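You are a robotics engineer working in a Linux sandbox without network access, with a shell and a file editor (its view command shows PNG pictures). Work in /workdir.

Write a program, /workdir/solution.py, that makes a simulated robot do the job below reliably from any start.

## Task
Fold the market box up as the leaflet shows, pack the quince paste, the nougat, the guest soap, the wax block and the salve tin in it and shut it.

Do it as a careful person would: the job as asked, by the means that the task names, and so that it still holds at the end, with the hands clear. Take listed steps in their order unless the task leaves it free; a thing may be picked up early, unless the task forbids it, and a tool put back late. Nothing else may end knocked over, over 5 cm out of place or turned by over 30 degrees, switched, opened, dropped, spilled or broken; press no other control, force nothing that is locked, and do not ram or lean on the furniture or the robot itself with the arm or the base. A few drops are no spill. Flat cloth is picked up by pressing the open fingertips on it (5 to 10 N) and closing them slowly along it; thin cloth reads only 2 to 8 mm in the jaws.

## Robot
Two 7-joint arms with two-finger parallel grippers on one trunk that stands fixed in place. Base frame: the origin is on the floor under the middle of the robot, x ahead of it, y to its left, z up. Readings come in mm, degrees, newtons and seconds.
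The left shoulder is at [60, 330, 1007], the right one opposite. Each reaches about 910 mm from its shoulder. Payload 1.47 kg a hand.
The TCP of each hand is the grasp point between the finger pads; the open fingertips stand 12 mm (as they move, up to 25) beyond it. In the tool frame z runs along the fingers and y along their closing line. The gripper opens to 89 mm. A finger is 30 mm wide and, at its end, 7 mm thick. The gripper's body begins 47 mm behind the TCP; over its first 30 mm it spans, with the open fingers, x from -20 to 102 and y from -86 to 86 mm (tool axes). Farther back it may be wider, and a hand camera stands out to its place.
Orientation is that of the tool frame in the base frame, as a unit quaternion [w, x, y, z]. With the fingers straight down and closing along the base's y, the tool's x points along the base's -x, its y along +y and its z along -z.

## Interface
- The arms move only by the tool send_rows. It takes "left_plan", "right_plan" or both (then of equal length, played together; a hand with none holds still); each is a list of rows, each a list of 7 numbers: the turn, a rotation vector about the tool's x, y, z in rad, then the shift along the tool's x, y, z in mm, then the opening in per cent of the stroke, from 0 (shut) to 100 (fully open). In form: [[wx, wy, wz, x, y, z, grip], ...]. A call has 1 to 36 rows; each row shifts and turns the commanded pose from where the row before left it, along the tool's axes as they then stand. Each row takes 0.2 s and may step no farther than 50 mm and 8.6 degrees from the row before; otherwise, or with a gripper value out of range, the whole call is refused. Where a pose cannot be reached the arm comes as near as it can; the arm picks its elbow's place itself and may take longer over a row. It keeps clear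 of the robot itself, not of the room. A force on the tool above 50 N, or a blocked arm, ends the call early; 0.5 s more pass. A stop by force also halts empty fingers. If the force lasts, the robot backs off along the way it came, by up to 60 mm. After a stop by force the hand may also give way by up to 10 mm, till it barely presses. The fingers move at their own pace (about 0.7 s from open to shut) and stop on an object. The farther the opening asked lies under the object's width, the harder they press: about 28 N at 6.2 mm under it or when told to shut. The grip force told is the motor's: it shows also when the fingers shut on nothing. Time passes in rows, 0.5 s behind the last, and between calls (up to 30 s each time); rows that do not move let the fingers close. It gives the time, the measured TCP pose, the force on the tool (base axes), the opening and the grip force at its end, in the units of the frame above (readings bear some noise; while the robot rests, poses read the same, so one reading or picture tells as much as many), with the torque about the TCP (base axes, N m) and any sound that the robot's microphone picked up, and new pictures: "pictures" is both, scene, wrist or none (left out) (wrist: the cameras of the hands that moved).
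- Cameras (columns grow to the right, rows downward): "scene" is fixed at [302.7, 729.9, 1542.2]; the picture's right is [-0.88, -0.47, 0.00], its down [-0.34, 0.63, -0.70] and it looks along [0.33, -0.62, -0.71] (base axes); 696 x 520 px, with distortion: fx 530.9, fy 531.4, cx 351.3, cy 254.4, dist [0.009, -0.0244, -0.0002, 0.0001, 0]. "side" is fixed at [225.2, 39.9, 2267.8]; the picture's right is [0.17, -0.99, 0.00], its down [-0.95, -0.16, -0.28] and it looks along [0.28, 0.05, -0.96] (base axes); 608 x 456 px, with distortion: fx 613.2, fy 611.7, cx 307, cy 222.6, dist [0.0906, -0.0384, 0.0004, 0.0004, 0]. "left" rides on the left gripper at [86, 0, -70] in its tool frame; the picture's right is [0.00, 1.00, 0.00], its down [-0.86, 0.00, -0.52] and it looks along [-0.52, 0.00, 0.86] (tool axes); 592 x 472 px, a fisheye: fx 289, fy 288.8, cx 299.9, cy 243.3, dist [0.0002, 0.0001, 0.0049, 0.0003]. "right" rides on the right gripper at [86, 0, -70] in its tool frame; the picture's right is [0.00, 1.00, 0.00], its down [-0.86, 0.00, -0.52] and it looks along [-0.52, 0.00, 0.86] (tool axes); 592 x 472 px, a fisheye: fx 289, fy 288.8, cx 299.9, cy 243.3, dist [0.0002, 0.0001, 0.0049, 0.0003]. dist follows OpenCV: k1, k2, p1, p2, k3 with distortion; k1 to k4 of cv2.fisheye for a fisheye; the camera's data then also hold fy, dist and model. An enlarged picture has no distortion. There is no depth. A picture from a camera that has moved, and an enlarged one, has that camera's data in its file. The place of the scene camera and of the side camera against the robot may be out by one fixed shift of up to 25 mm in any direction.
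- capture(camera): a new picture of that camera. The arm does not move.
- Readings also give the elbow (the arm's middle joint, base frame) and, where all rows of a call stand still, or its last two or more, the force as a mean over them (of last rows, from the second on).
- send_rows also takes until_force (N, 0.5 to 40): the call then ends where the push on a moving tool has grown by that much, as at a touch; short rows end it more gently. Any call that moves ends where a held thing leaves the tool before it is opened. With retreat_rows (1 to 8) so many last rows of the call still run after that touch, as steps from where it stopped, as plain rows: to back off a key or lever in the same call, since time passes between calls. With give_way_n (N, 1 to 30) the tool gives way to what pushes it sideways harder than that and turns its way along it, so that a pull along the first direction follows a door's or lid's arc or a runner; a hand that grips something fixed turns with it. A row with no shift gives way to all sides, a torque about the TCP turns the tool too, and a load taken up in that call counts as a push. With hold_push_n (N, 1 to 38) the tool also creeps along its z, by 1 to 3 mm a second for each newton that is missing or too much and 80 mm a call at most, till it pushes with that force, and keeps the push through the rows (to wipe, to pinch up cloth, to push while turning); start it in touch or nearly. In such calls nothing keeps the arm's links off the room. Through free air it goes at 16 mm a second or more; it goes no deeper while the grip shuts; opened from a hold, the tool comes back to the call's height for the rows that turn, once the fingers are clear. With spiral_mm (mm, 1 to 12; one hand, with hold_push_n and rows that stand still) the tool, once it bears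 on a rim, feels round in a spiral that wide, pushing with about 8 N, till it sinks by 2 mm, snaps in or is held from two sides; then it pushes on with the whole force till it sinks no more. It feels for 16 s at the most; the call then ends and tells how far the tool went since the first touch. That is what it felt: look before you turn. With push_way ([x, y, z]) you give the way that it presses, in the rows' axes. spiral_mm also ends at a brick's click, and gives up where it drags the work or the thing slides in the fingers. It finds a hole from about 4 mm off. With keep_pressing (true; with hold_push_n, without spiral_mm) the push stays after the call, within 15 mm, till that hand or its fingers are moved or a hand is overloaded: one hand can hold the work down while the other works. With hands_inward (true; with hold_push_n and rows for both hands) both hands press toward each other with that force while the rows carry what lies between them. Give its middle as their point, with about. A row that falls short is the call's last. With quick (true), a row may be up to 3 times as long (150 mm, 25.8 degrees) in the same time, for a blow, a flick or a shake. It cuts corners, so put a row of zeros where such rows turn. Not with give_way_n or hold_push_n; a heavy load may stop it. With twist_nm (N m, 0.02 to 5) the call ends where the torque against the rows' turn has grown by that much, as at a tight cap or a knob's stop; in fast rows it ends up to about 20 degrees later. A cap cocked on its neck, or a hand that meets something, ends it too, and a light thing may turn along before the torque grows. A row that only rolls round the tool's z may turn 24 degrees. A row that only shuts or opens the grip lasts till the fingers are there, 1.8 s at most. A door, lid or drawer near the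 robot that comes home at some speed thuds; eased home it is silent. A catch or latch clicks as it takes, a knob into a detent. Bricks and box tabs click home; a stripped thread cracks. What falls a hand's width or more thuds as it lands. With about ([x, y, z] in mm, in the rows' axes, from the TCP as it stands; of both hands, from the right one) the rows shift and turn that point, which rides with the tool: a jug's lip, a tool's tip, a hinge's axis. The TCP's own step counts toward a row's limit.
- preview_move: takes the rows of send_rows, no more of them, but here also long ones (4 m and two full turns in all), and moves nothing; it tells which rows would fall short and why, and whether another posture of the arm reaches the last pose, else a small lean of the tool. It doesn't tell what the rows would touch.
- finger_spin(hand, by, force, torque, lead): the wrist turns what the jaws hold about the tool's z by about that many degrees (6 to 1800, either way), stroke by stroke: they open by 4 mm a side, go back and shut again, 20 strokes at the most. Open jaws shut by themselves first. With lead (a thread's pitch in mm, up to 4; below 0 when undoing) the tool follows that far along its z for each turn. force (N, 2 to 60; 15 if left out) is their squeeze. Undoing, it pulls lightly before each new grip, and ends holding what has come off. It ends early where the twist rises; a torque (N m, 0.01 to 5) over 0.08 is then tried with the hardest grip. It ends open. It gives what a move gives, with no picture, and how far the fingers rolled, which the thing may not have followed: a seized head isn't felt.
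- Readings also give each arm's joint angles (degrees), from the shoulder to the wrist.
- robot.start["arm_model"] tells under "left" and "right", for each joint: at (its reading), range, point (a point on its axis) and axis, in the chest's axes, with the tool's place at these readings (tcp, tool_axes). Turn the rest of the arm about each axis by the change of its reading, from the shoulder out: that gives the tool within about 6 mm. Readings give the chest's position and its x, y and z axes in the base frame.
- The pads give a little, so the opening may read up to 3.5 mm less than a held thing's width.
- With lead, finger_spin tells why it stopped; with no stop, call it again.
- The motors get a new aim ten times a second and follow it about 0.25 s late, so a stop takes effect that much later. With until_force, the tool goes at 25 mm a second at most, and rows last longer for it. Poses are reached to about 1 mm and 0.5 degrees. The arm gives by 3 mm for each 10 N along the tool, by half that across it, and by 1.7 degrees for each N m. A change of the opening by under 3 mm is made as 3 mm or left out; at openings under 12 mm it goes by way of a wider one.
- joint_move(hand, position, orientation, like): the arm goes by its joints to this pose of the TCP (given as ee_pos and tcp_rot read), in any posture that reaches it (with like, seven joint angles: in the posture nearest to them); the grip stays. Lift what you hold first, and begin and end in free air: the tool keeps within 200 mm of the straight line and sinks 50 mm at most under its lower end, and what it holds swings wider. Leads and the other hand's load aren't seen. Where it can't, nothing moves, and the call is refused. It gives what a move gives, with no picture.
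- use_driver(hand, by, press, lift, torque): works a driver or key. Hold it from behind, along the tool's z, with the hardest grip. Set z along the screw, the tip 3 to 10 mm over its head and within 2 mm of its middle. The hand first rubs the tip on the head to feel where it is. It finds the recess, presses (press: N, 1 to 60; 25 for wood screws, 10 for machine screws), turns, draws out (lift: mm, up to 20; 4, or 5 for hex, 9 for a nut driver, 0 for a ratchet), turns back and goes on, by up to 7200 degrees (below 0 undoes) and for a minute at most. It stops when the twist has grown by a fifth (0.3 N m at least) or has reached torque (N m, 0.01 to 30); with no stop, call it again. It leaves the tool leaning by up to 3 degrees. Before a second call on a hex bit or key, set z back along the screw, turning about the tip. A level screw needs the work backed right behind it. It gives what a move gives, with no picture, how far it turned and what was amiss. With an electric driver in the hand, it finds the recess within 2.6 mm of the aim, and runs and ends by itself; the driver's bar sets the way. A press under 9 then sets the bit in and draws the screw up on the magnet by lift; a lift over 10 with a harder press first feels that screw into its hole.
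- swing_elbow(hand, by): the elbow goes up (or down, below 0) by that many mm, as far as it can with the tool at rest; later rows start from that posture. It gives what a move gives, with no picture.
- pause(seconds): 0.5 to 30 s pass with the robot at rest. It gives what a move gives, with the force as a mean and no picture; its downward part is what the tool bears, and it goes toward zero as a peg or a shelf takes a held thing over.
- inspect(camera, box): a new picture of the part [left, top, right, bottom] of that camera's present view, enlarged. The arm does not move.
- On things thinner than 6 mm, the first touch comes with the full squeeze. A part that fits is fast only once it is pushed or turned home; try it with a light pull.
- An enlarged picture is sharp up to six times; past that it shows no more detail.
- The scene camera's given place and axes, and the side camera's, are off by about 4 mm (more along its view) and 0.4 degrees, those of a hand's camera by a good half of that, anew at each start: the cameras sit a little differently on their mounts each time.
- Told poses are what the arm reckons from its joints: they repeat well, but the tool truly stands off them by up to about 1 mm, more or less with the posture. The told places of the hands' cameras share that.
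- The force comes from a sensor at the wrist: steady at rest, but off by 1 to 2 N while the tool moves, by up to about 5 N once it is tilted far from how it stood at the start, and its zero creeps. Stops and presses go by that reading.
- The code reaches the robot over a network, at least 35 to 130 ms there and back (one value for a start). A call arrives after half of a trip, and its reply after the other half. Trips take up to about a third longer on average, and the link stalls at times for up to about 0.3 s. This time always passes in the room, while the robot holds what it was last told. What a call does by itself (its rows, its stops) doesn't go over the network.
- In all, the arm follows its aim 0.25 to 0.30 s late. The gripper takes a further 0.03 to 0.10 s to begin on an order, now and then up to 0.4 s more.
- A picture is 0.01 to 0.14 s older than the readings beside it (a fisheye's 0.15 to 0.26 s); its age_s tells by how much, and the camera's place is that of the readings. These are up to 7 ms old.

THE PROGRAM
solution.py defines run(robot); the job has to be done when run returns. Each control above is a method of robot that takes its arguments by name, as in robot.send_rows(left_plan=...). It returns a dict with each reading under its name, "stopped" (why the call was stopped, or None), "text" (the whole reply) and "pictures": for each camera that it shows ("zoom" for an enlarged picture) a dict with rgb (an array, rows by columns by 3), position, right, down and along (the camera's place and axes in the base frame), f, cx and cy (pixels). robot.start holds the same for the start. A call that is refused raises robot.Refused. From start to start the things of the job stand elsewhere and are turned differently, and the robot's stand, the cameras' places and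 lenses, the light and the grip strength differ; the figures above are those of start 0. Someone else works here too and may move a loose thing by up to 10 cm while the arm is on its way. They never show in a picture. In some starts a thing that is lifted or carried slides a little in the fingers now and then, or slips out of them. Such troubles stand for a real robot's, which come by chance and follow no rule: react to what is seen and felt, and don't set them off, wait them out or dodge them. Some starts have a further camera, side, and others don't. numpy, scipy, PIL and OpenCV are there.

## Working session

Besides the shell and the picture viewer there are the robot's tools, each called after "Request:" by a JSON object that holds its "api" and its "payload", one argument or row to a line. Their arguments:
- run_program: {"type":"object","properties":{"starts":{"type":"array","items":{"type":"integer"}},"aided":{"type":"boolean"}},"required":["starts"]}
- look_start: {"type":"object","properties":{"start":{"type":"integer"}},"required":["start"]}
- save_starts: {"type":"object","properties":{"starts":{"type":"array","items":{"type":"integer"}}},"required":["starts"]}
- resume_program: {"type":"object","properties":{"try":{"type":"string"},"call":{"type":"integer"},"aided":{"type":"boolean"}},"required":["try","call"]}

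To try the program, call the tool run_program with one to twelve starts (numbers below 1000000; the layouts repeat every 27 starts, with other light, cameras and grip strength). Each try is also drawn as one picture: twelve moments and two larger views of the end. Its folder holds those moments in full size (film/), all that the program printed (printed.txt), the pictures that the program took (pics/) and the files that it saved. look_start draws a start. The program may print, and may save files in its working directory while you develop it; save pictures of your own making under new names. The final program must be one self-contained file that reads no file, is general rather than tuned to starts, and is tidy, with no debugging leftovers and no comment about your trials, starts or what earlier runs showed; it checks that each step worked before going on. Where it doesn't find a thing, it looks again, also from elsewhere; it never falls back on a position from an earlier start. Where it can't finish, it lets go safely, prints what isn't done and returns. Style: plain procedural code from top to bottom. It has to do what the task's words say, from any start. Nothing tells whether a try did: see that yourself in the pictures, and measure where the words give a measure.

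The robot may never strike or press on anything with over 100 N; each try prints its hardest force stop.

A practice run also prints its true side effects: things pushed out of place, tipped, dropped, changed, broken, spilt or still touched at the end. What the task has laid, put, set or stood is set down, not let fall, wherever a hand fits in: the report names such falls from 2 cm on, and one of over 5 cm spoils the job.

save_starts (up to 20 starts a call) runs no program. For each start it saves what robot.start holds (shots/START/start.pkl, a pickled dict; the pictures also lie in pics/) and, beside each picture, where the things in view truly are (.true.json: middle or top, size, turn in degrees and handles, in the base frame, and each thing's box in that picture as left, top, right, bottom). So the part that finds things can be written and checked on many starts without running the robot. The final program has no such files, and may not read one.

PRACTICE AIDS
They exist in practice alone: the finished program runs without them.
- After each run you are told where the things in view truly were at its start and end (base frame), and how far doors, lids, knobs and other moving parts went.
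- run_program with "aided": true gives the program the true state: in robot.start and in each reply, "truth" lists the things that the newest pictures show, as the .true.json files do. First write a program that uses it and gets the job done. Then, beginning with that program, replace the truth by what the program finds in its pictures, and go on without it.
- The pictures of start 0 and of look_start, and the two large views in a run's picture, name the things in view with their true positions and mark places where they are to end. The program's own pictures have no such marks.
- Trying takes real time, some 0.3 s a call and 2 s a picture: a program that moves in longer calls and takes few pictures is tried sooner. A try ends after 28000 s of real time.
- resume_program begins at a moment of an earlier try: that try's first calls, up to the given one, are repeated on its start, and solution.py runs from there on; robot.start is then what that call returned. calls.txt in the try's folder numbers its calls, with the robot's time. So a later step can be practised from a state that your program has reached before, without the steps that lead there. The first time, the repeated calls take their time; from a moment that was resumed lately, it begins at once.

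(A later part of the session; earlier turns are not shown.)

```bash
cd /workdir && sed -n 140,520p src/d_goods.py
```

```text
    """Bring the places of goods up to date where the views show them. Gives the names of those not seen."""
    missing = []
    for name in names:
        x, y, _ = S['goods'][name]
        seen = find_goods(views, [name], grid(x - 140, x + 140, y - 140, y + 140, 1.25, HEIGHT))
        S['goods'].update(seen)
        missing += [name] * (not seen)
    return missing


def find_again(name):
    S['goods'].pop(name, None)
    search_goods([name])
    fly(*map(parked, HANDS))


def take(name, packing):
    """Grip a good on the table. Gives (hand, bearing, tilt, width), or None where it has to be tried afresh."""
    _, hand, a, tilt, width, opening = best_grip(name, packing)
    place, R = S['goods'][name], grip_rotation(a, tilt)
    p = grip_point(place, tilt)
    back = .2 * unit((SHOULDER[hand] - p) * (1, 1, 0)) + (0, 0, 1)
    low = 70 if in_tray(place) else 45
    ways = {hand: [raised(hand, 150), tip_at(p + 143 * back, R, opening), tip_at(p + low * back, R, opening)]}
    if abs(L(pose(other(hand))[0])[0]) < 200 and 'back' in S['angles']:
        ways[other(hand)] = parked(other(hand))
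    fly(**ways)
    if recheck(look(hand), [name]):
        find_again(name)
        return None
    seen = S['goods'][name]
    turned = wrap(seen[2] - place[2], GOODS[name]['repeat'])
    if np.linalg.norm(seen[:2] - place[:2]) > 15 or abs(turned) > 15:
        return None
    a += turned
    p, R = grip_point(seen, tilt), grip_rotation(a, tilt)
    go(**{hand: [tip_at(p + (0, 0, z), R, opening) for z in (low - 10, 19)]}, holding=True)
    go(**{hand: tip_at(p, R, opening)}, step=7, until_force=5)
    if pose(hand)[0][2] < tip_at(p, R, opening)[0][2] + 4:
        go(**{hand: tip_at(p, R, width)[:2] + (width + 9,)})
        go(**{hand: here(hand, gap=0)}, rest=1, holding=True)
        if -4 < gap_of(hand) - width < 8:
            return hand, a, tilt, gap_of(hand)
    go(**{hand: here(hand, gap=opening)}, rest=2)
    go(**{hand: raised(hand, 75)})
    return None


def still_held(hand, width):
    return abs(gap_of(hand) - width) < 3.5


def lost(name, hand):
    """After a slip: open the hand, and look for the good under it."""
    p = pose(hand)[0]
    S['goods'][name] = vec(p[0], p[1], 0)
    go(**{hand: [raised(hand, 40)[:2] + (60,), raised(hand, 130)[:2] + (OPEN,)]})
    if recheck(look(hand), [name]):
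        find_again(name)


def set_down(hand, aim):
    """Lower a held good till it bears, and give how far over the aim that was."""
    go(**{hand: (aim[0] - (0, 0, 3), aim[1], 0)}, step=5, until_force=3, holding=True)
    return pose(hand)[0][2] - aim[0][2]


def free_spot(name, hand, a, tilt, width, in_the_way):
    """Where to put a good so that it is near enough to pack and out of the way: (fingertip place, bearing)."""
    start = grip_point(S['goods'][name], tilt)
    spots = grid(380, 860, -560, 640, 12, start[2] - S['table']).reshape(-1, 3)
    spots = spots[(spots[:, 0] > edge_x(spots[:, 1]) + 55) & (room(spots) > 55)]
    distance = np.linalg.norm((spots - SHOULDER[hand])[:, :2], axis=1)
    cost = (.2 * np.linalg.norm(spots - start, axis=1) + 1.5 * excess(distance - 650)
            + 4 * excess(in_the_way(spots) + radius(name) + 15)
            + 2 * excess(95 - room(spots)) + 50 * ((spots[:, 1] < 0) != (hand == 'right')))
    for n in S['goods'].keys() - {name}:
        cost += 5 * excess(radius(name) + 32 - off_good(n, spots))
    if not in_tray(start):
        for s in (.25, .5, .75):
            between = start + (spots - start) * s
            cost += 5 * excess(min(55, room(start)) - room(between))
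            if 'back' in S['angles']:
                cost += 5 * excess(min(70, off_tray(start)) - off_tray(between))
    choices = []
    for b in outward(hand, start) + np.arange(-90, 91, 15):
        twist = abs(wrap(b - bearing((spots - SHOULDER[hand]).T)))
        total = (cost + hand_crowding(name, spots, grip_rotation(b, tilt), width + 14)
                 + .2 * twist + 2 * excess(twist - 80))
        for s in (.33, .67, 1):
            total += 10 * arm_strain(hand, start + (spots - start) * s, grip_rotation(a + (b - a) * s, tilt))
        choices.append((total.min(), total.argmin(), b))
    _, i, b = min(choices)
    return spots[i], b


def passes_others(name, way):
    """Whether a good's way leads close by another one that lies on the table."""
    return any(off_good(n, way).min() < radius(n) + 30
               for n, place in S['goods'].items() if n != name and not in_tray(place))


def shift_good(name, in_the_way):
    """Move a good to a better place on the table, or part of the way there."""
    from_tray = in_tray(S['goods'][name])
    grip = take(name, False)
    if grip is None:
        return
    hand, a, tilt, width = grip
    place = S['goods'][name]
    start = grip_point(place, tilt)
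    a = outward(hand, start) + wrap(a - outward(hand, start))
    spot, b = free_spot(name, hand, a, tilt, width, in_the_way)

    def at(s, height):
        p = start + (spot - start) * s + (0, 0, height)
        return tip_at(p, grip_rotation(a + (b - a) * s, tilt), width)[:2] + (0,)

    lift = 62 if from_tray else 27 if passes_others(name, np.linspace(start, spot, 12)) else 9
    fly(**{hand: [here(hand, (0, 0, lift))] + [at(s, lift) for s in (.33, .67, 1)] + [at(1, 6)]},
        speed=1, holding=True)
    if not still_held(hand, width):
        return lost(name, hand)
    set_down(hand, at(1, 0))
    S['goods'][name] = vec(*spot[:2], place[2] + b - a)
    go(**{hand: here(hand, gap=min(width + 14, OPEN))}, rest=1)
    go(**{hand: raised(hand, 60)})
    if recheck(look(hand), [name]):
        find_again(name)


def pack_good(name):
    """One try at taking a good from the table into its place in the box."""
    grip = take(name, True)
    if grip is None:
        return
    hand, a, _, width = grip
    place, slot = S['goods'][name], vec(*GOODS[name]['slot'], GRIP_HEIGHT + 1.8)
    toward = outward(hand, W(slot))
    b = toward + wrap(S['box'][2] - toward, 180)

    def at(p):
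        return tip_at(W(p), down(b), width)[:2] + (0,)

    side = np.sign(L((*place[:2], 0))[0])
    gate = vec(side * 145, slot[1], GRIP_HEIGHT)
    way = np.linspace(grip_point(place, 0), W(gate), 12)
    lift = vec(0, 0, 27 if passes_others(name, way) else 12)
    over = vec(0, 0, 58)
    fly(**{hand: [here(hand, lift), at(gate + lift), at(gate + over + (0, 0, 2)), at(slot + over)]},
        speed=1, holding=True)
    if not still_held(hand, width):
        return lost(name, hand)
    if not locate(look(hand)):
        overview(other(hand))
    for inward in (0, 9, 18):
        slot[0] = GOODS[name]['slot'][0] - inward * np.sign(slot[0])
        go(**{hand: at(slot + over)}, holding=True)
        if not still_held(hand, width) or set_down(hand, at(slot)) < 30:
            break
        go(**{hand: here(hand, (0, 0, 8))}, holding=True)
    else:
        raise Stuck('the %s does not go down into the box' % name)
    if not still_held(hand, width):
        return lost(name, hand)
    go(**{hand: here(hand, gap=width + 5)}, rest=1)
    go(**{hand: raised(hand, 110)})
    S['goods'][name] = vec(*W(slot)[:2], place[2] + b - a)
    recheck(look(hand), [name])


def try_with(name, attempt, *arguments):
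    """One try at moving a good. If it is broken off, the good is set down and looked for afresh."""
    try:
        attempt(name, *arguments)
    except Stuck as trouble:
        print('A try was broken off: %s.' % trouble)
        for hand in HANDS:
            put_down(hand)
            go(**{hand: raised(hand, 200)}, short_ok=True)
        unwind(*HANDS)
        find_again(name)


def pack_goods():
    def near_box(points):
        return 75 - off_tray(points)

    for _ in range(3):
        for name in GOODS:
            for _ in range(10):
                if in_tray(S['goods'][name]):
                    break
                if can_pack(name):
                    try_with(name, pack_good)
                else:
                    try_with(name, shift_good, near_box)
            else:
                raise Stuck('the %s could not be packed' % name)
        fly(left=parked('left'), right=[raised('right', 130), tip((-5, 0, 130), down(0), OPEN)])
        missing = recheck(look('right'), GOODS)
        if missing:
            missing = recheck(overview(*HANDS), missing)
        for name in missing:
            find_again(name)
        if all(map(in_tray, S['goods'].values())):
            return
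    raise Stuck('the goods do not stay in the box')


# ---------------------------------------------------------------- bringing the blank to the table's edge

# Where a fingertip sits in a notch of the blank and the way out of it; the notches that the two hands can use together.
NOTCHES = {'back': (vec(123, 132.6, 0), vec(13, 5, 0)), 'front': (vec(101, -137.3, 0), vec(7, -7, 0))}
PAIRS = [((first, s), (second, -s)) for first, second in (('back', 'back'), ('back', 'front'), ('front', 'back'))
         for s in (-1, 1)]
FIELD = np.stack(np.meshgrid(*[np.arange(-480, 481, 4.)] * 2, indexing='ij'), -1)


def distances(mask):
    return 4 * (cv2.distanceTransform((~mask).astype(np.uint8), cv2.DIST_L2, 5)
                - cv2.distanceTransform(mask.astype(np.uint8), cv2.DIST_L2, 5))


FROM_BLANK = distances(on_blank(FIELD) | np.any(
    [np.hypot(abs(FIELD[..., 0]) - p[0], FIELD[..., 1] - p[1]) < 24 for p, _ in NOTCHES.values()], 0))
FROM_WORK = distances(np.any([(abs(FIELD[..., 0]) < x) & (FIELD[..., 1] < y)
                              for x, y in ((215, 10), (182, 225), (140, 300))], 0))


def placed(poses, points):
    """Points of the blank on the table, for many poses (x, y, yaw) at once."""
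    c, s = cosd(poses[..., 2:]), sind(poses[..., 2:])
    x, y = np.asarray(points, float).T[:2]
    return np.stack([poses[..., :1] + c * x - s * y, poses[..., 1:2] + s * x + c * y], -1)


def field_at(field, poses, points):
    """A distance field of the blank at points of the table, for many poses at once."""
    c, s = cosd(poses[..., 2:]), sind(poses[..., 2:])
    x, y = points[:, 0] - poses[..., :1], points[:, 1] - poses[..., 1:2]
    i, j = (np.clip(np.round((v + 480) / 4).astype(int), 0, 240) for v in (c * x + s * y, c * y - s * x))
    return field[i, j]


def track(corners, count=8):
    """Poses along the legs between corner poses; one more axis, for the legs."""
    s = np.linspace(0, 1, count + 1)[:, None]
    return corners[..., :-1, None, :] * (1 - s) + corners[..., 1:, None, :] * s


def stretch(poses, pair):
    """For both hands: how far a notch is out of easy reach, and how much of a lean across the blank makes up for it."""
    arms = placed(poses, [NOTCHES[kind][0] * (s, 1, 1) for kind, s in pair]) - [SHOULDER[h][:2] for h in HANDS]
    sideways = placed(poses * (0, 0, 1), [(s, 0) for _, s in pair])
    return excess(np.linalg.norm(arms, axis=-1) - 690), excess((unit(arms) * sideways).sum(-1))


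def pair_trouble(poses, pair):
    """What speaks against guiding the blank through each leg with the fingers in a pair of notches."""
    tips = placed(poses, [NOTCHES[kind][0] * (s, 1, 1) for kind, s in pair])
    x, y = tips[..., 0], tips[..., 1]
    short, gain = stretch(poses, pair)
    trouble = (excess(short - 60 * gain ** 2 - 5) + .03 * short + excess(edge_x(y) - 45 - x)
               + excess(65 - room(tips))).max((-1, -2))
    trouble += excess(118 - y[..., 0] + y[..., 1]).max(-1)
    at_edge = abs(x - edge_x(y) + 5) < 22
    return trouble + (excess(np.diff(x, axis=-2) - .5) * (at_edge[..., 1:, :] | at_edge[..., :-1, :])).sum((-1, -2))


def in_the_way(corners, points):
    """How deep points lie in what the blank sweeps, or in the space that folding needs."""
    swept = field_at(FROM_BLANK, track(corners), points).min((-2, -3)) - 6
    return -np.minimum(swept, field_at(FROM_WORK, corners[..., -1, :], points))


def work_x(y):
    """The base lies so far onto the table that the front parts overhang, but the hands have room before the trunk."""
    return edge_x(y) + np.clip(425 - edge_x(y), 14, 33)


def rate_ways(corners):
    """The cost of ways for the blank, and the pair of notches for each of their legs."""
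    poses = track(corners)
    middle = placed(poses, [(0, 55)])[..., 0, :]
    trouble = excess(edge_x(middle[..., 1]) + 45 - middle[..., 0]).max((1, 2))
    clearance = min(12, room(placed(S['box'], RIM)).min())
    trouble += excess(clearance - room(placed(poses, RIM[::6]))).max((1, 2, 3))
    goal = corners[:, -1]
    wings = placed(goal, [(-85, 195), (85, 195)]) - [SHOULDER[hand][:2] for hand in HANDS]
    trouble += excess(np.linalg.norm(wings, axis=-1) - 706).max(1)
    pairs = np.stack([pair_trouble(poses, pair) for pair in PAIRS], -1)
    choices = np.indices((len(PAIRS),) * 3 + (1,)).reshape(4, -1).T
    options = 20 * pairs[:, range(4), choices].sum(-1) + 50 * (np.diff(choices) != 0).sum(1)
    depth = in_the_way(corners, np.array(list(S['goods'].values()))) + [radius(name) for name in S['goods']]
    goods = (80 * (depth > 0) + .3 * np.clip(depth + 15, 0, 60)).sum(1)
    length = np.linalg.norm(np.diff(corners, axis=1) * (1, 1, 3), axis=-1).sum(1)
    cost = 20 * trouble + options.min(1) + goods + .1 * length + .2 * abs(goal[:, 1] - 40)
    return cost, choices[options.argmin(1)]


def plan_way():
    """A way for the blank to the table's edge, ending with a straight pull: its corner poses and pairs of notches."""
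    random = np.random.default_rng(1)
    start = S['box'].copy()
    square = -90 - np.degrees(np.arctan(S['edge'][1]))
    start[2] = square + wrap(start[2] - square)

    def ways(v):
        y = np.clip(v[:, 6], -10, 90)
        goal = np.column_stack([work_x(y), y, np.full(len(y), square)])
        straight = start + (goal + (22, 0, 0) - start)[:, None] * vec(0, 1, 2, 3)[:, None] / 3
        return np.hstack([straight + np.pad(v[:, :6].reshape(-1, 2, 3), ((0, 0), (1, 1), (0, 0))), goal[:, None]])

    spread = vec(60, 60, 25, 50, 50, 20, 40)
    tries = random.normal(size=(1500, 7)) * spread + (0, 0, 0, 0, 0, 0, 40)
    for scale in np.geomspace(.6, .06, 9):
        best = tries[np.argsort(rate_ways(ways(tries))[0])[:25]]
        tries = np.vstack([best, np.repeat(best, 16, 0) + random.normal(size=(400, 7)) * spread * scale])
    cost, pairs = rate_ways(ways(tries))
    i = cost.argmin()
    return ways(tries)[i], pairs[i]


def see_blank():
    """Whether the hands see the blank about where it should be; if not, it is looked for afresh."""
    views = look(*HANDS)
    if fit_box(views, PANELS, reaches=(20, 14, 8, 5, 3)) > .6:
        recheck(views, [n for n, place in S['goods'].items() if field_at(FROM_BLANK, S['box'], place[None]) < 110])
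        return True
    if find_blank(survey_views()) < .7:
        raise Stuck('the blank is not to be seen')
    return False


def guide_blank(corners, pair):
    """Set a shut fingertip in each of two opposite notches and slide the blank through the corner poses."""
    expected = S['box'].copy()
    seats = {}
    for hand, (kind, s) in zip(HANDS, pair):
        p, out = (v * (s, 1, 1) for v in NOTCHES[kind])
        twists = [max(abs(wrap(q[2] + flip - outward(hand, placed(q, [p])[0]))) for q in corners) for flip in (0, 180)]
        seats[hand] = p, out, 180 * np.argmin(twists)

    def at(hand, q, z, loose=0):
        p, out, a = seats[hand]
        short, gain = (v[HANDS.index(hand)] for v in stretch(q, pair))
        R = lean(q[2] + 90 + 90 * np.sign(p[0]), min(short / 4, 15 * gain)) @ down(q[2] + a)
        return tip_at((*placed(q, [p + loose * out])[0], S['table'] + z + 11.5 * abs(R[2, 0])), R)

    fly(**{h: [raised(h, 150), at(h, corners[0], 120, 1)] for h in HANDS})
    unwind(*HANDS)
    fly(**{h: at(h, corners[0], 30, 1) for h in HANDS})
    if not see_blank() or np.abs(S['box'] - expected).max() > 12:
        return
    corners = corners.copy()
    corners[0] += S['box'] - expected
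    go(**{h: at(h, corners[0], 7, 1) for h in HANDS})
    touches = {}
    for hand in HANDS:
        if go(**{hand: at(hand, corners[0], -6, 1)}, step=3, until_force=4)['stopped']:
            touches[hand] = S['table'] + pose(hand)[0][2] - at(hand, corners[0], 0, 1)[0][2]
    if touches:
        S['table'], S['table doubt'] = np.mean(list(touches.values())) + .4, .7
    level = {hand: touches.get(hand, S['table']) - S['table'] - 2 for hand in HANDS}
    poses = np.vstack([corners[:1], *track(corners, 6)[:, 1:]])
    go(**{h: [at(h, q, level[h]) for q in poses] for h in HANDS}, step=7, turn=2, rest=1)
    go(**{h: [at(h, corners[-1], z, .3) for z in (level[h] + 2, 70)] for h in HANDS})
    set_box(*corners[-1, :2], wrap(corners[-1, 2]))
    see_blank()


def at_work_place():
    x, y, yaw = S['box']
    return abs(x - work_x(y)) < 7 and -20 < y < 100 and abs(wrap(yaw + 90 + np.degrees(np.arctan(S['edge'][1])))) < 3.5


def bring_blank():
    for _ in range(16):
        if at_work_place():
            corners, pairs = np.array([S['box'], S['box']]), None
```

```bash
cd /workdir && sed -n 516,600p src/d_goods.py; sed -n 1,400p src/e_fold.py
```

```text
def bring_blank():
    for _ in range(16):
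        if at_work_place():
            corners, pairs = np.array([S['box'], S['box']]), None
        else:
            corners, pairs = plan_way()
        blocking = [n for n, place in S['goods'].items() if in_the_way(corners, place[None])[0] + radius(n) > 0]
        if blocking:
            try_with(blocking[0], shift_good, lambda points: in_the_way(corners, points))
        elif pairs is None:
            break
        else:
            legs = np.argmax(np.r_[pairs, -1] != pairs[0])
            guide_blank(corners[:legs + 1], PAIRS[pairs[0]])
    else:
        raise Stuck("the blank could not be brought to the table's edge")
    views = []
    for x, a in ((-60, 180), (-150, 0)):
        fly(left=[raised('left', 110), tip((x - 15, 30, 120), down(150 if a else 0), OPEN)],
            right=[raised('right', 110), tip((15 - x, 30, 120), down(30 if a else 180), OPEN)])
        views += look(*HANDS)
    if fit_box(views, PANELS, reaches=(5, 3, 2, 2), calibrate=True) < .65:
        raise Stuck('the blank is not where it was brought')


# ---------------------------------------------------------------- folding the tray

def hand_on(side):
    return HANDS[side > 0]


def overhang(x=0):
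    """The box frame's y at which the table ends, for the box frame's x."""
    p = W((x, 0, 0))
    return edge_x(p[1]) - p[0]


def ready(side):
    """The way to where a hand waits, over its side of the box."""
    return [raised(hand_on(side), 100), tip((side * 160, 0, 150), down(90))]


def hold_base(side):
    hand = hand_on(side)
    R = lean(90 - 90 * side, 15) @ down(90 - 90 * side)
    fly(**{hand: [raised(hand, 90), tip((25 * side, 25, 80), R)], other(hand): ready(-side)})
    unwind(other(hand))
    go(**{hand: tip((25 * side, 25, tip_drop(R) + 4.8), R)})
    press_down(hand, 20)


def side_up(side):
    """Get under a side wall where it overhangs, and bend it well over so that it stays up."""
    hand, out = hand_on(side), 90 - 90 * side
    hold_base(-side)
    entry = min(-52, overhang(side * 135) - 19)

    def R(a):
        return lean(out, np.interp(a, [60, 150], [35, 5])) @ down(np.interp(a, [40, 110], [180 - out, 90]))

    def under(x, z):
        return tip(vec(side * x, entry, z) - R(0)[:, 0] * 14, R(0))

    def arc(a):
        along, normal = vec(side * cosd(a), 0, sind(a)), vec(side * sind(a), 0, -cosd(a))
        return touch(vec(side * 86.3, np.interp(a, [50, 110], [entry, 5]), 1) + 36 * along + normal, normal, R(a))

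    fly(**{hand: under(175, 80)})
    go(**{hand: [under(150, -14), under(128, -14), under(126, -2), under(121, 10)]
          + [arc(a) for a in (*range(40, 144, 12), 144)]}, step=30, rest=1)
    go(**{hand: [arc(a) for a in (124, 104, 110)] + [tip((side * 115, 0, 80), R(150))]}, onward=True)
    return bent(look(hand), hand + ' side', 70, 15)


def pinch_wall(hand, p, R, thickness, lean_out=0):
    """Grip a wall from above; its top may lean out along the box's x."""
    go(**{hand: [tip(np.add(p, (lean_out, 0, z)), R, 45) for z in (55, 15)] + [tip(p, R, 32)]}, step=25)
    go(**{hand: tip(p, R)}, rest=2)
    if abs(gap_of(hand) - thickness) > 1.5:
        raise Stuck('a wall of the box is not in the grip')


def hold_side(side):
    """Hold a side wall upright."""
    hand = hand_on(side)
    if not holds(hand):
        fly(**{hand: [raised(hand, 72), tip((side * 92, 25, 75), down(90), 45)]})
        pinch_wall(hand, (side * 86.3, 25, 14), down(90), 2.3, side * 6)
    S['angles'][hand + ' side'] = 90


def ear_in(side, end):
    """Sweep an ear round with one finger and pinch it against its side wall."""
    hand, R = hand_on(side), down(90)

    def sweep(x, y, z=11):
        return finger((side * x, end * y, z), (-side, 0, 0), R, 62)

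    def pinch(gap, z=14, y=36):
        return tip((side * (87.5 - gap / 2), end * y, z), R, gap)

    hold_side(-side)
    let_go(hand)
    fly(**{hand: sweep(128, 104, 75)})
    go(**{hand: [sweep(128, 104, 25), sweep(109, 106, 24), sweep(100, 108), sweep(66, 100)]}, step=35)
    go(**{hand: [sweep(53, 80), sweep(50, 55)] + [pinch(gap) for gap in (36, 26, 18, 12)]}, rest=1, onward=True)
    go(**{hand: [pinch(26), pinch(26, y=-12), pinch(26, 70, -12)]})
    return bent(look(hand), hand + (' back ear' if end > 0 else ' front ear'), 88, 20)


def fold_sides():
    for side in (-1, 1):
        persist('a side wall does not stay up', side_up, side)


def fold_ears():
    for side in (-1, 1):
        for end in (-1, 1):
            persist('an ear does not stay in', ear_in, side, end)


def flank_on(p, along, R, side, depth):
    """Where the fingertip is when the side of the shut fingers bears on a card's edge at p, depth from their end."""
    normal = unit(np.cross(R[:, 2], along))
    normal *= np.sign(normal @ side)
    d = R.T @ normal
    return p - normal - R @ (15.5 * np.tanh(4 * d[0]), 10 * np.tanh(2 * d[1]), -depth)


def scoop(a, aside=0):
    """The right fingers under the side edge of the front wall, which stands at the angle a."""
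    late = np.interp(a, [45, 84], [0, 1])
    R = lean(-20 * late, 48 - 10 * late) @ down(70 * late)
    along = vec(0, -cosd(a), sind(a))
    p = vec(83 + aside, -70.7, .9) + np.interp(a, [10, 55, 80], [58, 85, 98]) * along
    return tip(flank_on(p, along, R, vec(0, sind(a), cosd(a)), 34), R)


def roll(b):
    """One finger pushes the inner wall over by the angle b while the other comes to back the front wall."""
    skew = np.interp(b, [0, 40, 60, 68, 75, 90, 145], [20, 2, 12, 15, 30, 55, 90])
    across_jaws, normal = vec(cosd(skew), -sind(skew), 0), vec(0, cosd(b), -sind(b))
    spare = np.interp(b, [0, 38, 60, 68, 75, 90, 100, 110, 140], [30, 20, -2, -1, 5, 4, -1, -2, 0])
    r, rim = np.interp(b, [100, 150], [36, 46]), min(b, 90)
    p = vec(np.interp(b, [40, 70, 95, 145], [42, 34, 34, 52]),
            -70.7 + 5.7 * sind(rim) + r * sind(b), 51.3 + 5.7 * cosd(rim) + r * cosd(b))
    tilt = 20
    for _ in range(3):
        R = lean(-skew, tilt) @ down(90 - skew)
        d = R.T @ normal
        pusher = p - normal * (.9 + 11.5 * abs(d[0]) + 3.3 * abs(d[1]) + 4 * (np.hypot(d[0], d[2]) - d[2]))
        to_corner = vec(86.3, -71.3, 0) - pusher
        span = to_corner @ across_jaws + spare
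        if b > 60:
            span -= max(0, to_corner @ (sind(skew), cosd(skew), 0) - 15.5) * cosd(skew) / sind(skew)
        tilt = np.clip(np.degrees(np.arctan2(pusher[2] - 34, span)), 0, 35)
    return finger(pusher, -across_jaws, R, np.clip(span / cosd(tilt) - 3.3, 8, 88))


def squeeze_front():
    """Squeeze the doubled front wall and draw its tabs down to their slots. Gives whether it had closed up."""
    def at(z, gap):
        return tip((48, -67.8, z), down(0), gap)

    go(right=at(15, 0), rest=2, onward=True)
    thickness = gap_of('right')
    go(right=at(12.5, 0), rest=1, onward=True)
    go(right=[at(12, 13), at(11, 13)], rest=1, onward=True)
    go(right=[at(11, 30), at(11, 30), at(90, 30)], onward=True)
    return 6 < thickness < 10.5


def front_over():
    """Raise the front wall, roll the inner wall over the ears and squeeze the two together."""
    hold_side(-1)
    fly(right=ready(1))
    unwind('right')
    fly(right=tip_at(W((150, -130, 70)), scoop(0)[1]))
    S['angles'].update(front=47, rim=45, inner=25)
    go(right=[scoop(-8, 55)] + [scoop(a) for a in (-8, 0, 15, 30)])
    go(right=[scoop(a) for a in (40, 50, 60, 68, 76, 84)], step=30, onward=True)
    go(right=roll(-6), step=15, onward=True)
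    free = vec(*S['reply']['right_force'])
    for first, last in ((0, 37.5), (37.5, 60), (60, 82.5), (82.5, 105), (105, 120), (120, 150)):
        go(right=[roll(b) for b in np.arange(first + 7.5, last + 1, 7.5)], step=30, onward=True)
        if np.linalg.norm(S['reply']['right_force'] - free) > 14:
            go(right=here('right', (0, 0, 10), 80), rest=1)
            return False
    R = down(0)
    go(right=[tip((48, -71.8 + gap / 2, z), R, gap) for gap, z in ((25, 9), (22, 9), (19, 10), (16, 11.5), (13, 13))],
       onward=True)
    if not squeeze_front():
        return False
    S['angles'].update({'front': 90, 'rim': 85, 'inner': 95, 'left side': 90, 'right side': 90},
                       **{name: 90 for name in PANELS if 'ear' in name})
    return locate(look('right'))


def tabs_home():
    """Press on the front wall's rim till the inner wall's two tabs have clicked into their slots."""
    R = lean(-45, 12) @ down(0)
    hold_side(-1)
    for again in (False, True):
        if again:
            fly(right=tip((48, -66, 80), down(0), 34))
            go(right=tip((48, -66, 15), down(0), 34), step=25)
            squeeze_front()
        fly(right=tip((40, -68, 80), R))
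        go(right=tip((30, -68, 62), R), rest=1)
        go(right=tip((30, -68, 44), R), step=4, until_force=15)
        go(right=tip((50, -75, 90), R))
        if S['clicks'] > 1:
            break
    return locate(look('right')) and S['clicks'] > 0


def fold_front():
    S['clicks'] = 0
    persist('the inner wall does not go down', front_over)
    persist("the inner wall's tabs do not click home", tabs_home)


# ---------------------------------------------------------------- folding the lid

def lid_edge(a, aside=0):
    """The right fingers under the edge of the lid's wing, with the back wall at the angle a."""
    R, along = lean(0, 42) @ down(180), vec(0, cosd(a), sind(a))
    p = flank_on(vec(125 + aside, 70.7, .9) + 125 * along, along, R, vec(0, -sind(a), cosd(a)), 22)
    return tip(p + R[:, 2] * max(0, 2.5 + tip_drop(R) - p[2]) / R[2, 2], R)


def fork(a, bend, gap, x=54):
    """The right fingers round the flap from the side, with the back wall at the angle a."""
    along = vec(0, cosd(a + bend), sind(a + bend))
    return tip(vec(x, 70.7 + 183 * cosd(a), .9 + 183 * sind(a)) + 22 * along, frame((-1, 0, 0), along), gap)


TRAY_GRIP = vec(-86.3, 0, 24), down(-90)


def hold_tray():
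    """Hold the tray by its left wall, with the right hand waiting beside the lid."""
    grip, R = TRAY_GRIP
    if not holds('left'):
        fly(left=tip(grip + (0, 0, 55), R, 45), right=[raised('right', 120), tip_at(W((180, 190, 70)), lid_edge(0)[1])])
        if not locate(look(*HANDS)):
            raise Stuck('the tray is not where it was folded')
        pinch_wall('left', grip, R, 2.3)


def slide_tray(*box):
    set_box(*box)
    go(left=tip(*TRAY_GRIP), step=15)


def back_up():
    """Tip the tray to get under the lid, and raise the lid with the back wall."""
    hold_tray()
    grip, R = TRAY_GRIP
    pivot = vec(0, max(-70.7, overhang()), 0)
    tipped = rot((1, 0, 0), np.degrees(44 / (195 - pivot[1])))
    go(left=tip(pivot + tipped @ (grip - pivot), tipped @ R), turn=4)
    go(right=[lid_edge(14, 40), lid_edge(14)], step=30)
    go(left=tip(grip - (0, 0, 1), R), turn=4)
    go(right=[lid_edge(a) for a in range(20, 98, 11)], step=30)
    go(right=[lid_edge(a) for a in (80, 65, 50, 35, 25)], step=35)
    go(right=here('right', (45, 0, 30)))
    views = from_above('right')
    return bent(views, 'back', 31, 10) and locate(views, 'back')


def fold_back():
    let_go('left')
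    persist('the back wall does not stay up', back_up)


def flap_in():
    """Take the flap between the right fingers and twist it over."""
    hold_tray()
    x, y, yaw = S['box']
    slide_tray(min(x, max(490, edge_x(y) - 32)), y, yaw)
    rest = S['angles']['back']
    fly(right=[tip_at(W((170, 190, 150)), lid_edge(0)[1]), fork(rest, 0, 50, 150)])
    go(right=[fork(rest, 0, 50), fork(34, 0, 20), fork(38, 0, 5)], rest=2)
    go(right=[fork(38, bend, 5) for bend in range(8, 100, 8)], short_ok=True)
    go(right=[fork(34, 70, 20), fork(rest, 50, 40), fork(rest, 50, 40, 150)])
    go(right=tip_at(W((170, 190, 150)), lid_edge(0)[1]))
    slide_tray(work_x(y), y, yaw)
    return bent(from_above('right'), 'flap', 45, 20)


def fold_flap():
    persist("the lid's flap does not stay in", flap_in)
    let_go('left')


def on_lid(a, side):
    """Two spread fingers, leaning to the given side, on the lid at the angle a."""
    R = lean(90 - 90 * side, 24) @ down(90 - 90 * side)
    return finger((side * 22, 70.7 + 145 * cosd(a), 2 + 145 * sind(a) + tip_drop(R)), (0, 1, 0), R, 54)


def tray_down(side):
    """The tray tips up while the lid is held flat: press it back onto the table."""
    hand, R = hand_on(side), lean(90 - 90 * side, 18) @ down(90 - 90 * side)
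    way = [raised(hand, 110), tip((side * 15, 30, 110), R)]
    for a in (40, 30, 20, 10, 3):
        along, normal = vec(0, -cosd(a), sind(a)), vec(0, sind(a), cosd(a))
        way.append(touch(vec(side * 15, 70.7, .9) + 65 * along + normal, normal, R))
    go(**{hand: way})


def wing_in(side):
    """With a fingertip under a wing, the other hand presses the lid flat; the wing is then laid over onto it."""
    hand, helper, out = hand_on(side), hand_on(-side), 90 - 90 * side

    def R(a):
        return lean(out, np.interp(a, [60, 150], [40, 14])) @ down(np.interp(a, [50, 120], [180 - out, 90]))

    def arc(a):
        along, normal = vec(side * cosd(a), 0, sind(a)), vec(side * sind(a), 0, -cosd(a))
        return touch(vec(side * 82, 195, 1) + 33 * along + normal, normal, R(a))

    fly(**{hand: [raised(hand, 130), tip((side * 170, 195, 130), R(0)), tip((side * 160, 195, 45), R(0))],
           helper: [raised(helper, 130), on_lid(55, -side)]})
    go(**{hand: [tip((side * x, 195, 12), R(0)) for x in (152, 108)]})
    go(**{helper: [on_lid(a, -side) for a in np.linspace(40, 0, 7)]}, step=20)
    press_down(helper, 22)
    go(**{helper: here(helper, (0, 0, -9))}, step=2)
    go(**{hand: [arc(50), arc(62), arc(74)]}, step=3)
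    go(**{hand: [arc(a) for a in range(86, 171, 12)]}, step=30, onward=True)
    go(**{hand: here(hand, (0, 0, -20))}, step=4, until_force=15)
    go(**{hand: [arc(a) for a in (160, 140, 120, 100)] + [tip((side * 120, 195, 90), R(150))]})
    go(**{helper: [raised(helper, 80), tip_at(W((-side * 170, 150, 140)), on_lid(0, -side)[1])]})
    tray_down(side)
    S['angles'].update({'back': 29, hand + ' wing': 92})
    return bent(overview(*HANDS), hand + ' wing', 92, 27)


def fold_wings():
    for side in (1, -1):
        persist('a wing of the lid does not stay in', wing_in, side)


# ---------------------------------------------------------------- moving and shutting the box

def carry_box(poses):
    """Slide the box by its front wall through the poses that still lie ahead of it."""
    R, p = down(0), vec(0, -67.8, 24.5)
    for _ in range(2):
        fly(right=[raised('right', 120), tip(p + (0, 0, 55), R, 45)], left=parked('left'))
        if locate(look('right')):
            break
        overview(*HANDS)
    pinch_wall('right', p, R, 8.1)
    corners = np.array([S['box'], *[q for q in poses[:-1] if q[2] > S['box'][2]], poses[-1]])
    way = []
    for q in np.vstack(track(corners, 6)[:, 1:]):
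        set_box(*q)
        way.append(tip(p, R))
    go(right=way, step=30, turn=6)
    go(right=tip(p, R, 30), rest=1)
    go(right=tip(p + (0, 0, 65), R, 30))
    if not locate(look('right')):
        overview(*HANDS)
    return np.abs((S['box'] - poses[-1]) * (1, 1, 2)).max() < 20


def set_for_packing():
    y = S['box'][1]
    persist('the box could not be slid back onto the table', carry_box, [(edge_x(y) + 85, y, -90)])


def behind(y, z, tilt):
    """The left fingertips at (y, z) behind the lid."""
    return finger((0, y, z), (0, -1, 1), lean(90, tilt) @ down(0), 0)


def on_top(a, back=90):
    """The left fingertips on the middle of the lid, which is open by the angle a."""
    normal, s = vec(0, sind(a), cosd(a)), 66 + a / 12
    p = vec(0, 70.7 + 50.4 * cosd(back) - s * cosd(a), .9 + 50.4 * sind(back) + s * sind(a))
    return touch(p + .9 * normal, normal, lean(90, np.interp(a, [20, 90], [44, 52])) @ down(0))


def flank(y, z, tilt):
    """The narrow side of the right fingers facing the box's front at (y, z)."""
    R = lean(-90, tilt) @ down(-90)
    return tip(vec(0, y, z) + R[:, 0] * 15.5, R, 40)


def lid_down():
    """Push the back wall up and the lid over, while the right fingers steady the box and then steer the flap in."""
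    fly(right=[raised('right', 90), flank(-95, 90, 35)], left=[raised('left', 190), behind(290, 190, 60)])
    go(right=[flank(-85, 40, 35), flank(-68, 40, 35)], left=[behind(270, 75, 60), behind(210, 62, 60)])
    go(left=[behind(73.7 + 160 * cosd(a), 160 * sind(a), np.interp(a, [30, 88], [60, 52])) for a in range(30, 89, 8)]
       + [on_top(90)])
    go(left=[on_top(a) for a in (80, 70, 60, 50)] + [on_top(40, 89), on_top(30, 87), on_top(22, 86)])
    go(right=[flank(-80, 38, 35), flank(-100, 38, 35), flank(-110, 75, 8)])
    S['angles'].update(back=90, lid=66)
    locate(look('right'), 'lid', 'flap')
    go(right=[flank(-88, 75, 8), flank(-82, 68, 8), flank(-70, 61, 6), flank(-58, 58, 4)], step=10)
    go(left=[on_top(a, 86) for a in (17, 12, 9)],
       right=[flank(-58, 57, 4), flank(-58, 56, 4), flank(-60, 56, 4)], step=5)
    go(right=[flank(-75, 58, 10), flank(-110, 80, 20)])
    go(left=[on_top(4, 87), on_top(1, 89), on_top(-1.5)], step=5)
    go(left=[here('left', (0, 5, 25)), here('left', (0, 60, 80))])
    S['angles'].update(back=89, flap=87)
    return bent(look(*HANDS), 'lid', 92, 7)


def shut_lid():
    """One try at shutting the lid. A lid that has not caught springs back, and is looked for that way."""
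    try:
        return lid_down()
    finally:
        S['angles'].update(back=46, lid=32, flap=50)


def shut_box():
    y = S['box'][1]
    poses = [(edge_x(y) + 75, y, -70), (edge_x(0) + 90, 0, -35), (edge_x(-20) + 115, -20, 0)]
    persist('the box could not be turned for shutting', carry_box, poses)
```

```bash
cd /workdir && cat dev/shim.py; cat tools/joints.py; cat tools/sub.py; cat src/a_base.py
```

```text
# ======== development shim
import pickle as _pk, copy as _cp, glob as _gl, sys as _sys, traceback as _tb
_D = {'n': 0, 'T': {}, 'looks': [], 'marks': [], 'step': ''}
_call0, _go0, _look0, _fit0, _run0, _recheck0, _scan0 = call, go, look, fit_box, run, recheck, scan_hinge
_SHORT = {'left side': 'left side', 'front wall': 'front', 'wall top': 'rim', 'inner wall': 'inner', 'back wall': 'back', 'lid flap': 'flap',
          'right lid wing': 'right wing', 'left lid wing': 'left wing'}
def _state():
    st = {k: v for k, v in S.items() if k != 'robot'}
    st['reply'] = {k: v for k, v in S['reply'].items() if k not in ('pictures', 'text', 'truth')}
    return _cp.deepcopy(st)
def _note(r):
    for t in r.get('truth') or []:
        n = t['name'].replace('market box ', '')
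        _D['T'][_SHORT.get(n, n)] = dict(t, t=r.get('t', S['reply']['t']))
def call(name, **kw):
    _D['n'] += 1
    q0 = {h: S['reply'][h + '_joint angles'] for h in HANDS}
    r = _call0(name, **kw); _note(r)
    if name not in ('capture', 'pause'):
        with open('calls.pkl', 'ab') as f_: _pk.dump((_D['n'], name, kw, q0, {k: v for k, v in r.items() if k not in ('pictures', 'truth')}), f_)
    extra = [l for l in r['text'].split('\n') if l.startswith(('heard', 'stopped', 'stops')) or 'out of reach' in l or 'other arm' in l]
    if name not in ('capture', 'pause'):
        s = ''
        for h in HANDS:
            if h + '_plan' in kw:
                p, R = pose(h); g = gap_of(h); J = r[h + '_joint angles']
                s += ' %s%s F%s g%.1f' % (h[0].upper(), np.round(L(p + R[:, 2] * tip_ahead(g))).astype(int).tolist(), np.round(rz(-S['box'][2]) @ r[h + '_force']).astype(int).tolist(), g)
                if J[5] < 10: s += ' J6=%.0f' % J[5]
                if abs(J[0]) > 140: s += ' J1=%.0f' % J[0]
                if abs(J[6]) > 160: s += ' J7=%.0f' % J[6]
        f = _sys._getframe(1)
        while f.f_code.co_name in ('go', 'fly', 'call', '_go0'): f = f.f_back
        print(('#%d %.0fs %s' % (_D['n'], r['t'], f.f_code.co_name) + s).replace(', ', ','), ' | '.join(e[:130] for e in extra).replace('the force on the tool changed by as much as was asked', 'touch').split('; the commanded')[0])
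    return r
def look(*hands):
    time.sleep(.3); views = []; replies = []
    for h in hands:
        call('capture', camera=h); views.append(make_view(h, S['reply']))
        replies.append((h, _D['n'], {k: v for k, v in S['reply']['pictures'][h].items() if k != 'rgb'}))
    if SCENE and _sys._getframe(1).f_code.co_name not in ('survey_views', 'close_views', 'see_blank', 'take', 'pack_good', 'shift_good'): call('capture', camera='scene')
    _D['looks'].append(dict(S=_state(), cams=replies, T=_cp.deepcopy(_D['T']), by=[_sys._getframe(i).f_code.co_name for i in (1, 2)], step=_D['step']))
    _pk.dump(_D['looks'], open('looks.pkl', 'wb'))
    return views
def _truthline():
    b = _D['T'].get('market box')
    if not b: return ''
    e = rz(-b['yaw']) @ vec(*(S['box'][:2] - b['centre'][:2]), 0)
    return 'err(%.1f,%.1f,%.1f) tilt%d%s ' % (e[0], e[1], wrap(S['box'][2] - b['yaw']), b['tilt'], '' if b['t'] > S['reply']['t'] - 2 else ' OLD') + ' '.join(
        '%s=%.0f/%.0f' % (''.join(w[0] for w in n.split()) if ' ' in n else n, v['now'], S['angles'].get(n, 0)) for n, v in _D['T'].items()
        if 'now' in v and v['t'] > S['reply']['t'] - 2 and abs(v['now'] - S['angles'].get(n, 0)) > 3.5)
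def fit_box(views, names, *a, **kw):
    b = S['box'].copy(); share = _fit0(views, names, *a, **kw)
    who = _sys._getframe(1).f_code.co_name
    if who == 'locate': who = '@' + _sys._getframe(2).f_code.co_name
    if who != 'find_blank' or kw.get('calibrate'):
        print('   fit %s L%d %.2f' % (who, len(_D['looks']) - 1, share), np.round(S['box'], 1).tolist(), 'z%.1f' % S['table'], 'moved', np.round(S['box'] - b, 1).tolist(), _truthline())
    t = _D['T'].get('market box')
    if CHEAT and who[0] == '@' and t:
        if t['tilt'] < 5 and (np.abs(S['box'][:2] - t['centre'][:2]).max() > 2.5 or abs(wrap(S['box'][2] - t['yaw'])) > 1.5):
            set_box(*t['centre'][:2], t['yaw']); print('   CHEAT')
        elif t['tilt'] >= 5: S['box'] = b
        for n, v in _D['T'].items():
            if 'now' in v and v['t'] > S['reply']['t'] - 2 and n in S['angles']: S['angles'][n] = v['now']
    return share
def T(tag=''):
    call('capture', camera='scene'); b = _D['T']['market box']; e = L((*b['centre'][:2], 740))
    print('   T', tag, 'box at (%.0f,%.0f,%.1f) tilt%d' % (e[0], e[1], wrap(b['yaw'] - S['box'][2]), b['tilt']), ' '.join(
        '%s=%.0f' % (''.join(w[0] for w in n.split()) if ' ' in n else n, v['now']) for n, v in _D['T'].items() if 'now' in v and v['t'] > S['reply']['t'] - .5 and abs(v['now']) > 3),
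        '|', ' '.join('%s F%s M%s g%.1f' % (h[0].upper(), np.round(rz(-S['box'][2]) @ S['reply'][h + '_force']).astype(int).tolist(), np.round(rz(-S['box'][2]) @ S['reply'][h + '_ft_torque'], 2).tolist(), gap_of(h)) for h in HANDS).replace(', ', ','))
def _gooderr(n, p):
    t = _D['T'].get(n)
    return '%s%s' % (n[:2], np.round(p).astype(int).tolist()) + (' err(%.1f,%.1f,%.0f) z%d tilt%d' % (*(p[:2] - t['centre'][:2]), wrap(p[2] - t['yaw'] + 30 * (n == 'wax block'), GOODS[n]['repeat']), t['centre'][2], t['tilt']) if t else '')
def recheck(views, names):
    m = _recheck0(views, names)
    if names: print('   see L%d' % (len(_D['looks']) - 1), ' '.join(n + ' NONE' if n in m else _gooderr(n, S['goods'][n]) for n in names))
    return m
def scan_hinge(views, h):
    a = _scan0(views, h); t = _D['T'].get(h, {})
    print('   scan L%d %s %d true %s%s' % (len(_D['looks']) - 1, h, a, t.get('now'), ' OLD' * (t.get('t', 0) < S['reply']['t'] - 3)))
    return a
def _wrap(i, what, step):
    def f():
        if _D.get('resume') is not None:
            if i < _D['resume']['i']: return
            S.update(_D['resume']['S']); S['reply'].update(S['robot'].start); _D['n'] = _D['resume']['n']; _D['T'] = _D['resume']['T']; _D['resume'] = None
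        if i > LAST: return
        _D['step'] = step.__name__
        _D['marks'].append(dict(i=i, S=_state(), n=_D['n'], T=_cp.deepcopy(_D['T']))); _pk.dump(_D['marks'], open('marks.pkl', 'wb'))
        print('==== STEP %d %s after call %d  wall %.0f' % (i, step.__name__, _D['n'], time.time() - _D['t0']))
        try: step()
        except Stuck: _tb.print_exc(limit=-3, file=_sys.stdout); call('capture', camera='scene'); raise
        if i == 0: print('   edge', np.round(S['edge'], 3), ' '.join(_gooderr(n, p) for n, p in S['goods'].items()))
    return what, f
def run(robot):
    global print
    _D['t0'] = time.time(); log = open('log.txt', 'w', buffering=1); import builtins
    def print(*a, **k):
        builtins.print(*a, file=log)
        if str(a[0]).startswith(('Stopped', 'The ', 'wall', 'A try')): builtins.print(*a)
    _tb_print = _tb.print_exc
    _tb.print_exc = lambda limit=None, file=None: _tb_print(limit=limit, file=log)
    S['reply'] = dict(robot.start); _note(robot.start)
    if robot.start['t'] > .5:
        ms = [m for k in FROM.split() for f in _gl.glob('/workdir/runs/%s*/marks.pkl' % k) for m in _pk.load(open(f, 'rb'))]
        if EXP: ms += [dict(k, n=k['cams'][-1][1]) for r in FROM.split() for f in _gl.glob('/workdir/runs/%s*/looks.pkl' % r) for k in _pk.load(open(f, 'rb'))]
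        _D['resume'] = min(ms, key=lambda m: abs(m['S']['reply']['t'] - robot.start['t']) + np.abs(np.array(m['S']['reply']['left_ee_pos']) - robot.start['left_ee_pos']).sum() / 10)
        if EXP: _D['resume']['i'] = EXP[0]; STEPS[EXP[0]] = ('experiment', EXP[1])
    STEPS[:] = [_wrap(i, *s) for i, s in enumerate(STEPS)]
    _run0(robot)
    print('wall %.0f sim %.0f' % (time.time() - _D['t0'], S['reply']['t']))
import pickle,sys,glob,re,numpy as np
def load(d):
    f=open(d+'/calls.pkl','rb'); C=[]
    while True:
        try: C.append(pickle.load(f))
        except EOFError: return C
if __name__=='__main__':
    d=glob.glob('runs/'+sys.argv[1])[0]; hand=sys.argv[2]; a,b=int(sys.argv[3]),int(sys.argv[4])
    names={int(m.group(1)):m.group(2) for m in re.finditer(r'^#(\d+) \d+s (\w+)',open(d+'/log.txt').read(),re.M)}
    last=None
    for n,name,kw,q0,r in load(d):
        q=np.round(r[hand+'_joint angles']).astype(int)
        if a<=n+int(sys.argv[5] if len(sys.argv)>5 else 0)<=b and (last is None or np.abs(q-last).max()>12):
            print(n,names.get(n),np.round(r[hand+'_ee_pos']).astype(int).tolist(),q.tolist()); last=q
def sub(p, pairs):
    s=open(p).read()
    for a,b in pairs:
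        if isinstance(a,tuple):
            i=s.index(a[0]); j=s.index(a[1],i); s=s[:i]+b+s[j:]
        else:
            assert s.count(a)==1,(p,a,s.count(a))
            s=s.replace(a,b)
    open(p,'w').write(s)
"""Fold the market box, pack the five goods in it and shut it.

Box frame: origin in the middle of the base on the table, y toward the lid, z up.
Lengths are in mm and angles in degrees. A hand's aim is (TCP, rotation, opening).
"""
import contextlib
import re
import time

import cv2
import numpy as np
from scipy.optimize import least_squares
from scipy.spatial.transform import Rotation

HANDS = ('left', 'right')
SHOULDER = {'left': np.array([60., 330., 1007.]), 'right': np.array([60., -330., 1007.])}
OPEN = 88.8
S = {}


class Stuck(Exception):
    """A step did not work."""


def give_up(reason):
    raise Stuck(reason)


# ---------------------------------------------------------------- geometry

def vec(*a):
    return np.array(a, float)


def unit(v):
    v = np.asarray(v, float)
    return v / (np.linalg.norm(v, axis=-1, keepdims=True) + 1e-12)


def excess(x):
    return np.maximum(x, 0)


def sind(a):
    return np.sin(np.radians(a))


def cosd(a):
    return np.cos(np.radians(a))


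def bearing(v):
    return np.degrees(np.arctan2(v[1], v[0]))


def wrap(a, period=360):
    return (a + period / 2) % period - period / 2


def rot(axis, a):
    return cv2.Rodrigues(unit(axis) * np.radians(a))[0]


def rz(a):
    return rot([0, 0, 1], a)


def frame(z, x):
    z = unit(z)
    x = unit(np.asarray(x, float) - z * (z @ x))
    return np.column_stack([x, np.cross(z, x), z])


def down(a):
    """Fingers straight down, the camera toward the bearing a."""
    return frame([0, 0, -1], [cosd(a), sind(a), 0])


def lean(toward, a):
    """Turn that leans the hand's upper end toward a bearing."""
    return rot([-sind(toward), cosd(toward), 0], a)


def inside(polygon, points):
    """Which of the points lie in the polygon."""
    x, y = points[..., 0], points[..., 1]
    result = np.zeros(x.shape, bool)
    for (x0, y0), (x1, y1) in zip(polygon, np.roll(polygon, -1, 0)):
        if y0 != y1:
            result ^= ((y0 > y) != (y1 > y)) & (x < x0 + (y - y0) * (x1 - x0) / (y1 - y0))
    return result


def tip_ahead(gap):
    """How far the fingertips stand beyond the TCP."""
    return float(np.interp(gap, [0, 11, 22, 33, 44, 55, 66.7, 78, OPEN],
                           [24.9, 25.6, 25.8, 25.3, 24.2, 22.4, 20, 16.7, 12.5]))


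def hand_blocks(gap):
    """The hand as blocks (low corner, high corner) in the tool frame."""
    t, g = tip_ahead(gap), gap / 2
    blocks = [((-26, -53, -170), (26, 53, -46)), ((-57, -25, -122), (0, 25, -82))]
    for s in (-1, 1):
        for y0, y1, z0, z1 in ((g, g + 7, t - 16, t), (g, g + 15, t - 50, t - 14),
                               (g - 8, g + 26, t - 62, t - 44), (10, 53 + .38 * gap, -70, t - 58)):
            blocks.append(((-16, min(s * y0, s * y1), z0), (16, max(s * y0, s * y1), z1)))
    return np.array(blocks, float)


# ---------------------------------------------------------------- the blank

def mirrored(points):
    return [(-x, y) for x, y in points]


def both_ways(points):
    return points + mirrored(points)[::-1]


def box_panels():
    """name: (parent, a point of the hinge, its axis, the outline as it lies flat)."""
    panels = {
        'base': (None, (0, 0), (1, 0), both_ways([(86.3, -70.7), (86.3, 70.7)])),
        'front': ('base', (0, -70.7), (-1, 0), both_ways([(86, -70.7), (86, -121.1)])),
        'rim': ('front', (0, -121.1), (-1, 0), both_ways([(85, -121.1), (85, -126.8)])),
        'inner': ('rim', (0, -126.8), (-1, 0), both_ways([(84, -126.8), (81, -177.2)])),
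        'back': ('base', (0, 70.7), (1, 0), both_ways([(86, 70.7), (86, 121.1)])),
        'lid': ('back', (0, 121.1), (1, 0), both_ways([(82.5, 121.1), (82.5, 253.7)])),
        'flap': ('lid', (0, 253.7), (1, 0), both_ways([(78, 253.7), (66, 296.4)]))}
    for side, s in (('right', 1), ('left', -1)):
        flip = list if s > 0 else mirrored
        panels[side + ' side'] = ('base', (s * 86.3, 0), (0, -s), flip(
            [(86.3, -67.6), (137, -67.6), (137, 67.6), (86.3, 67.6)]))
        panels[side + ' front ear'] = (side + ' side', (0, -67.6), (-1, 0), flip(
            [(89, -67.6), (89, -129), (125.3, -129), (135.3, -109), (135.3, -67.6)]))
        panels[side + ' back ear'] = (side + ' side', (0, 67.6), (1, 0), flip(
            [(89, 67.6), (89, 124.2), (125.3, 124.2), (135.3, 104.2), (135.3, 67.6)]))
        panels[side + ' wing'] = ('lid', (s * 82, 0), (0, -s), flip(
            [(82, 126.5), (91, 128), (100, 134), (108, 142), (117, 157), (125.5, 174), (125.5, 231), (82, 247.5)]))
    return {name: (*p[:3], np.array(p[3], float)) for name, p in panels.items()}


PANELS = box_panels()


def folded(angles):
    """For each panel the turn and shift that take it from the flat blank to its place in the box frame."""
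    places = {}
    for name, (parent, point, axis, _) in PANELS.items():
        R, t = places.get(parent, (np.eye(3), vec(0, 0, .9)))
        Q, p = rot([*axis, 0], angles.get(name, 0)), vec(*point, 0)
        places[name] = (R @ Q, t + R @ (p - Q @ p))
    return places


def on_blank(points):
    return np.any([inside(p[3], points) for p in PANELS.values()], 0)


def panel_edges(name, step=6):
    """Points along a panel's outline, their outward normals, and whether the flat blank ends there."""
    corners = PANELS[name][3]
    points, normals = [], []
    for a, b in zip(corners, np.roll(corners, -1, 0)):
        length = np.linalg.norm(b - a)
        normal = unit([b[1] - a[1], a[0] - b[0]])
        normal *= np.sign(normal @ (a - corners.mean(0)))
        count = int(length / step)
        points += [a + (b - a) * (i + .5) / count for i in range(count)]
        normals += [normal] * count
    points, normals = np.array(points), np.array(normals)
    free = ~on_blank(points + 2 * normals) & ~on_blank(points + 6 * normals)
    return np.pad(points, ((0, 0), (0, 1))), np.pad(normals, ((0, 0), (0, 1))), free


EDGES = {name: panel_edges(name) for name in PANELS}
RIM = np.vstack([points[free, :2] for points, _, free in EDGES.values()])


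def set_box(x, y, yaw):
    S['box'] = vec(x, y, yaw)


def W(p):
    """Box frame to base frame."""
    x, y, yaw = S['box']
    return np.asarray(p, float) @ rz(yaw).T + (x, y, S['table'])


def L(p):
    """Base frame to box frame."""
    x, y, yaw = S['box']
    return (np.asarray(p, float) - (x, y, S['table'])) @ rz(yaw)
```

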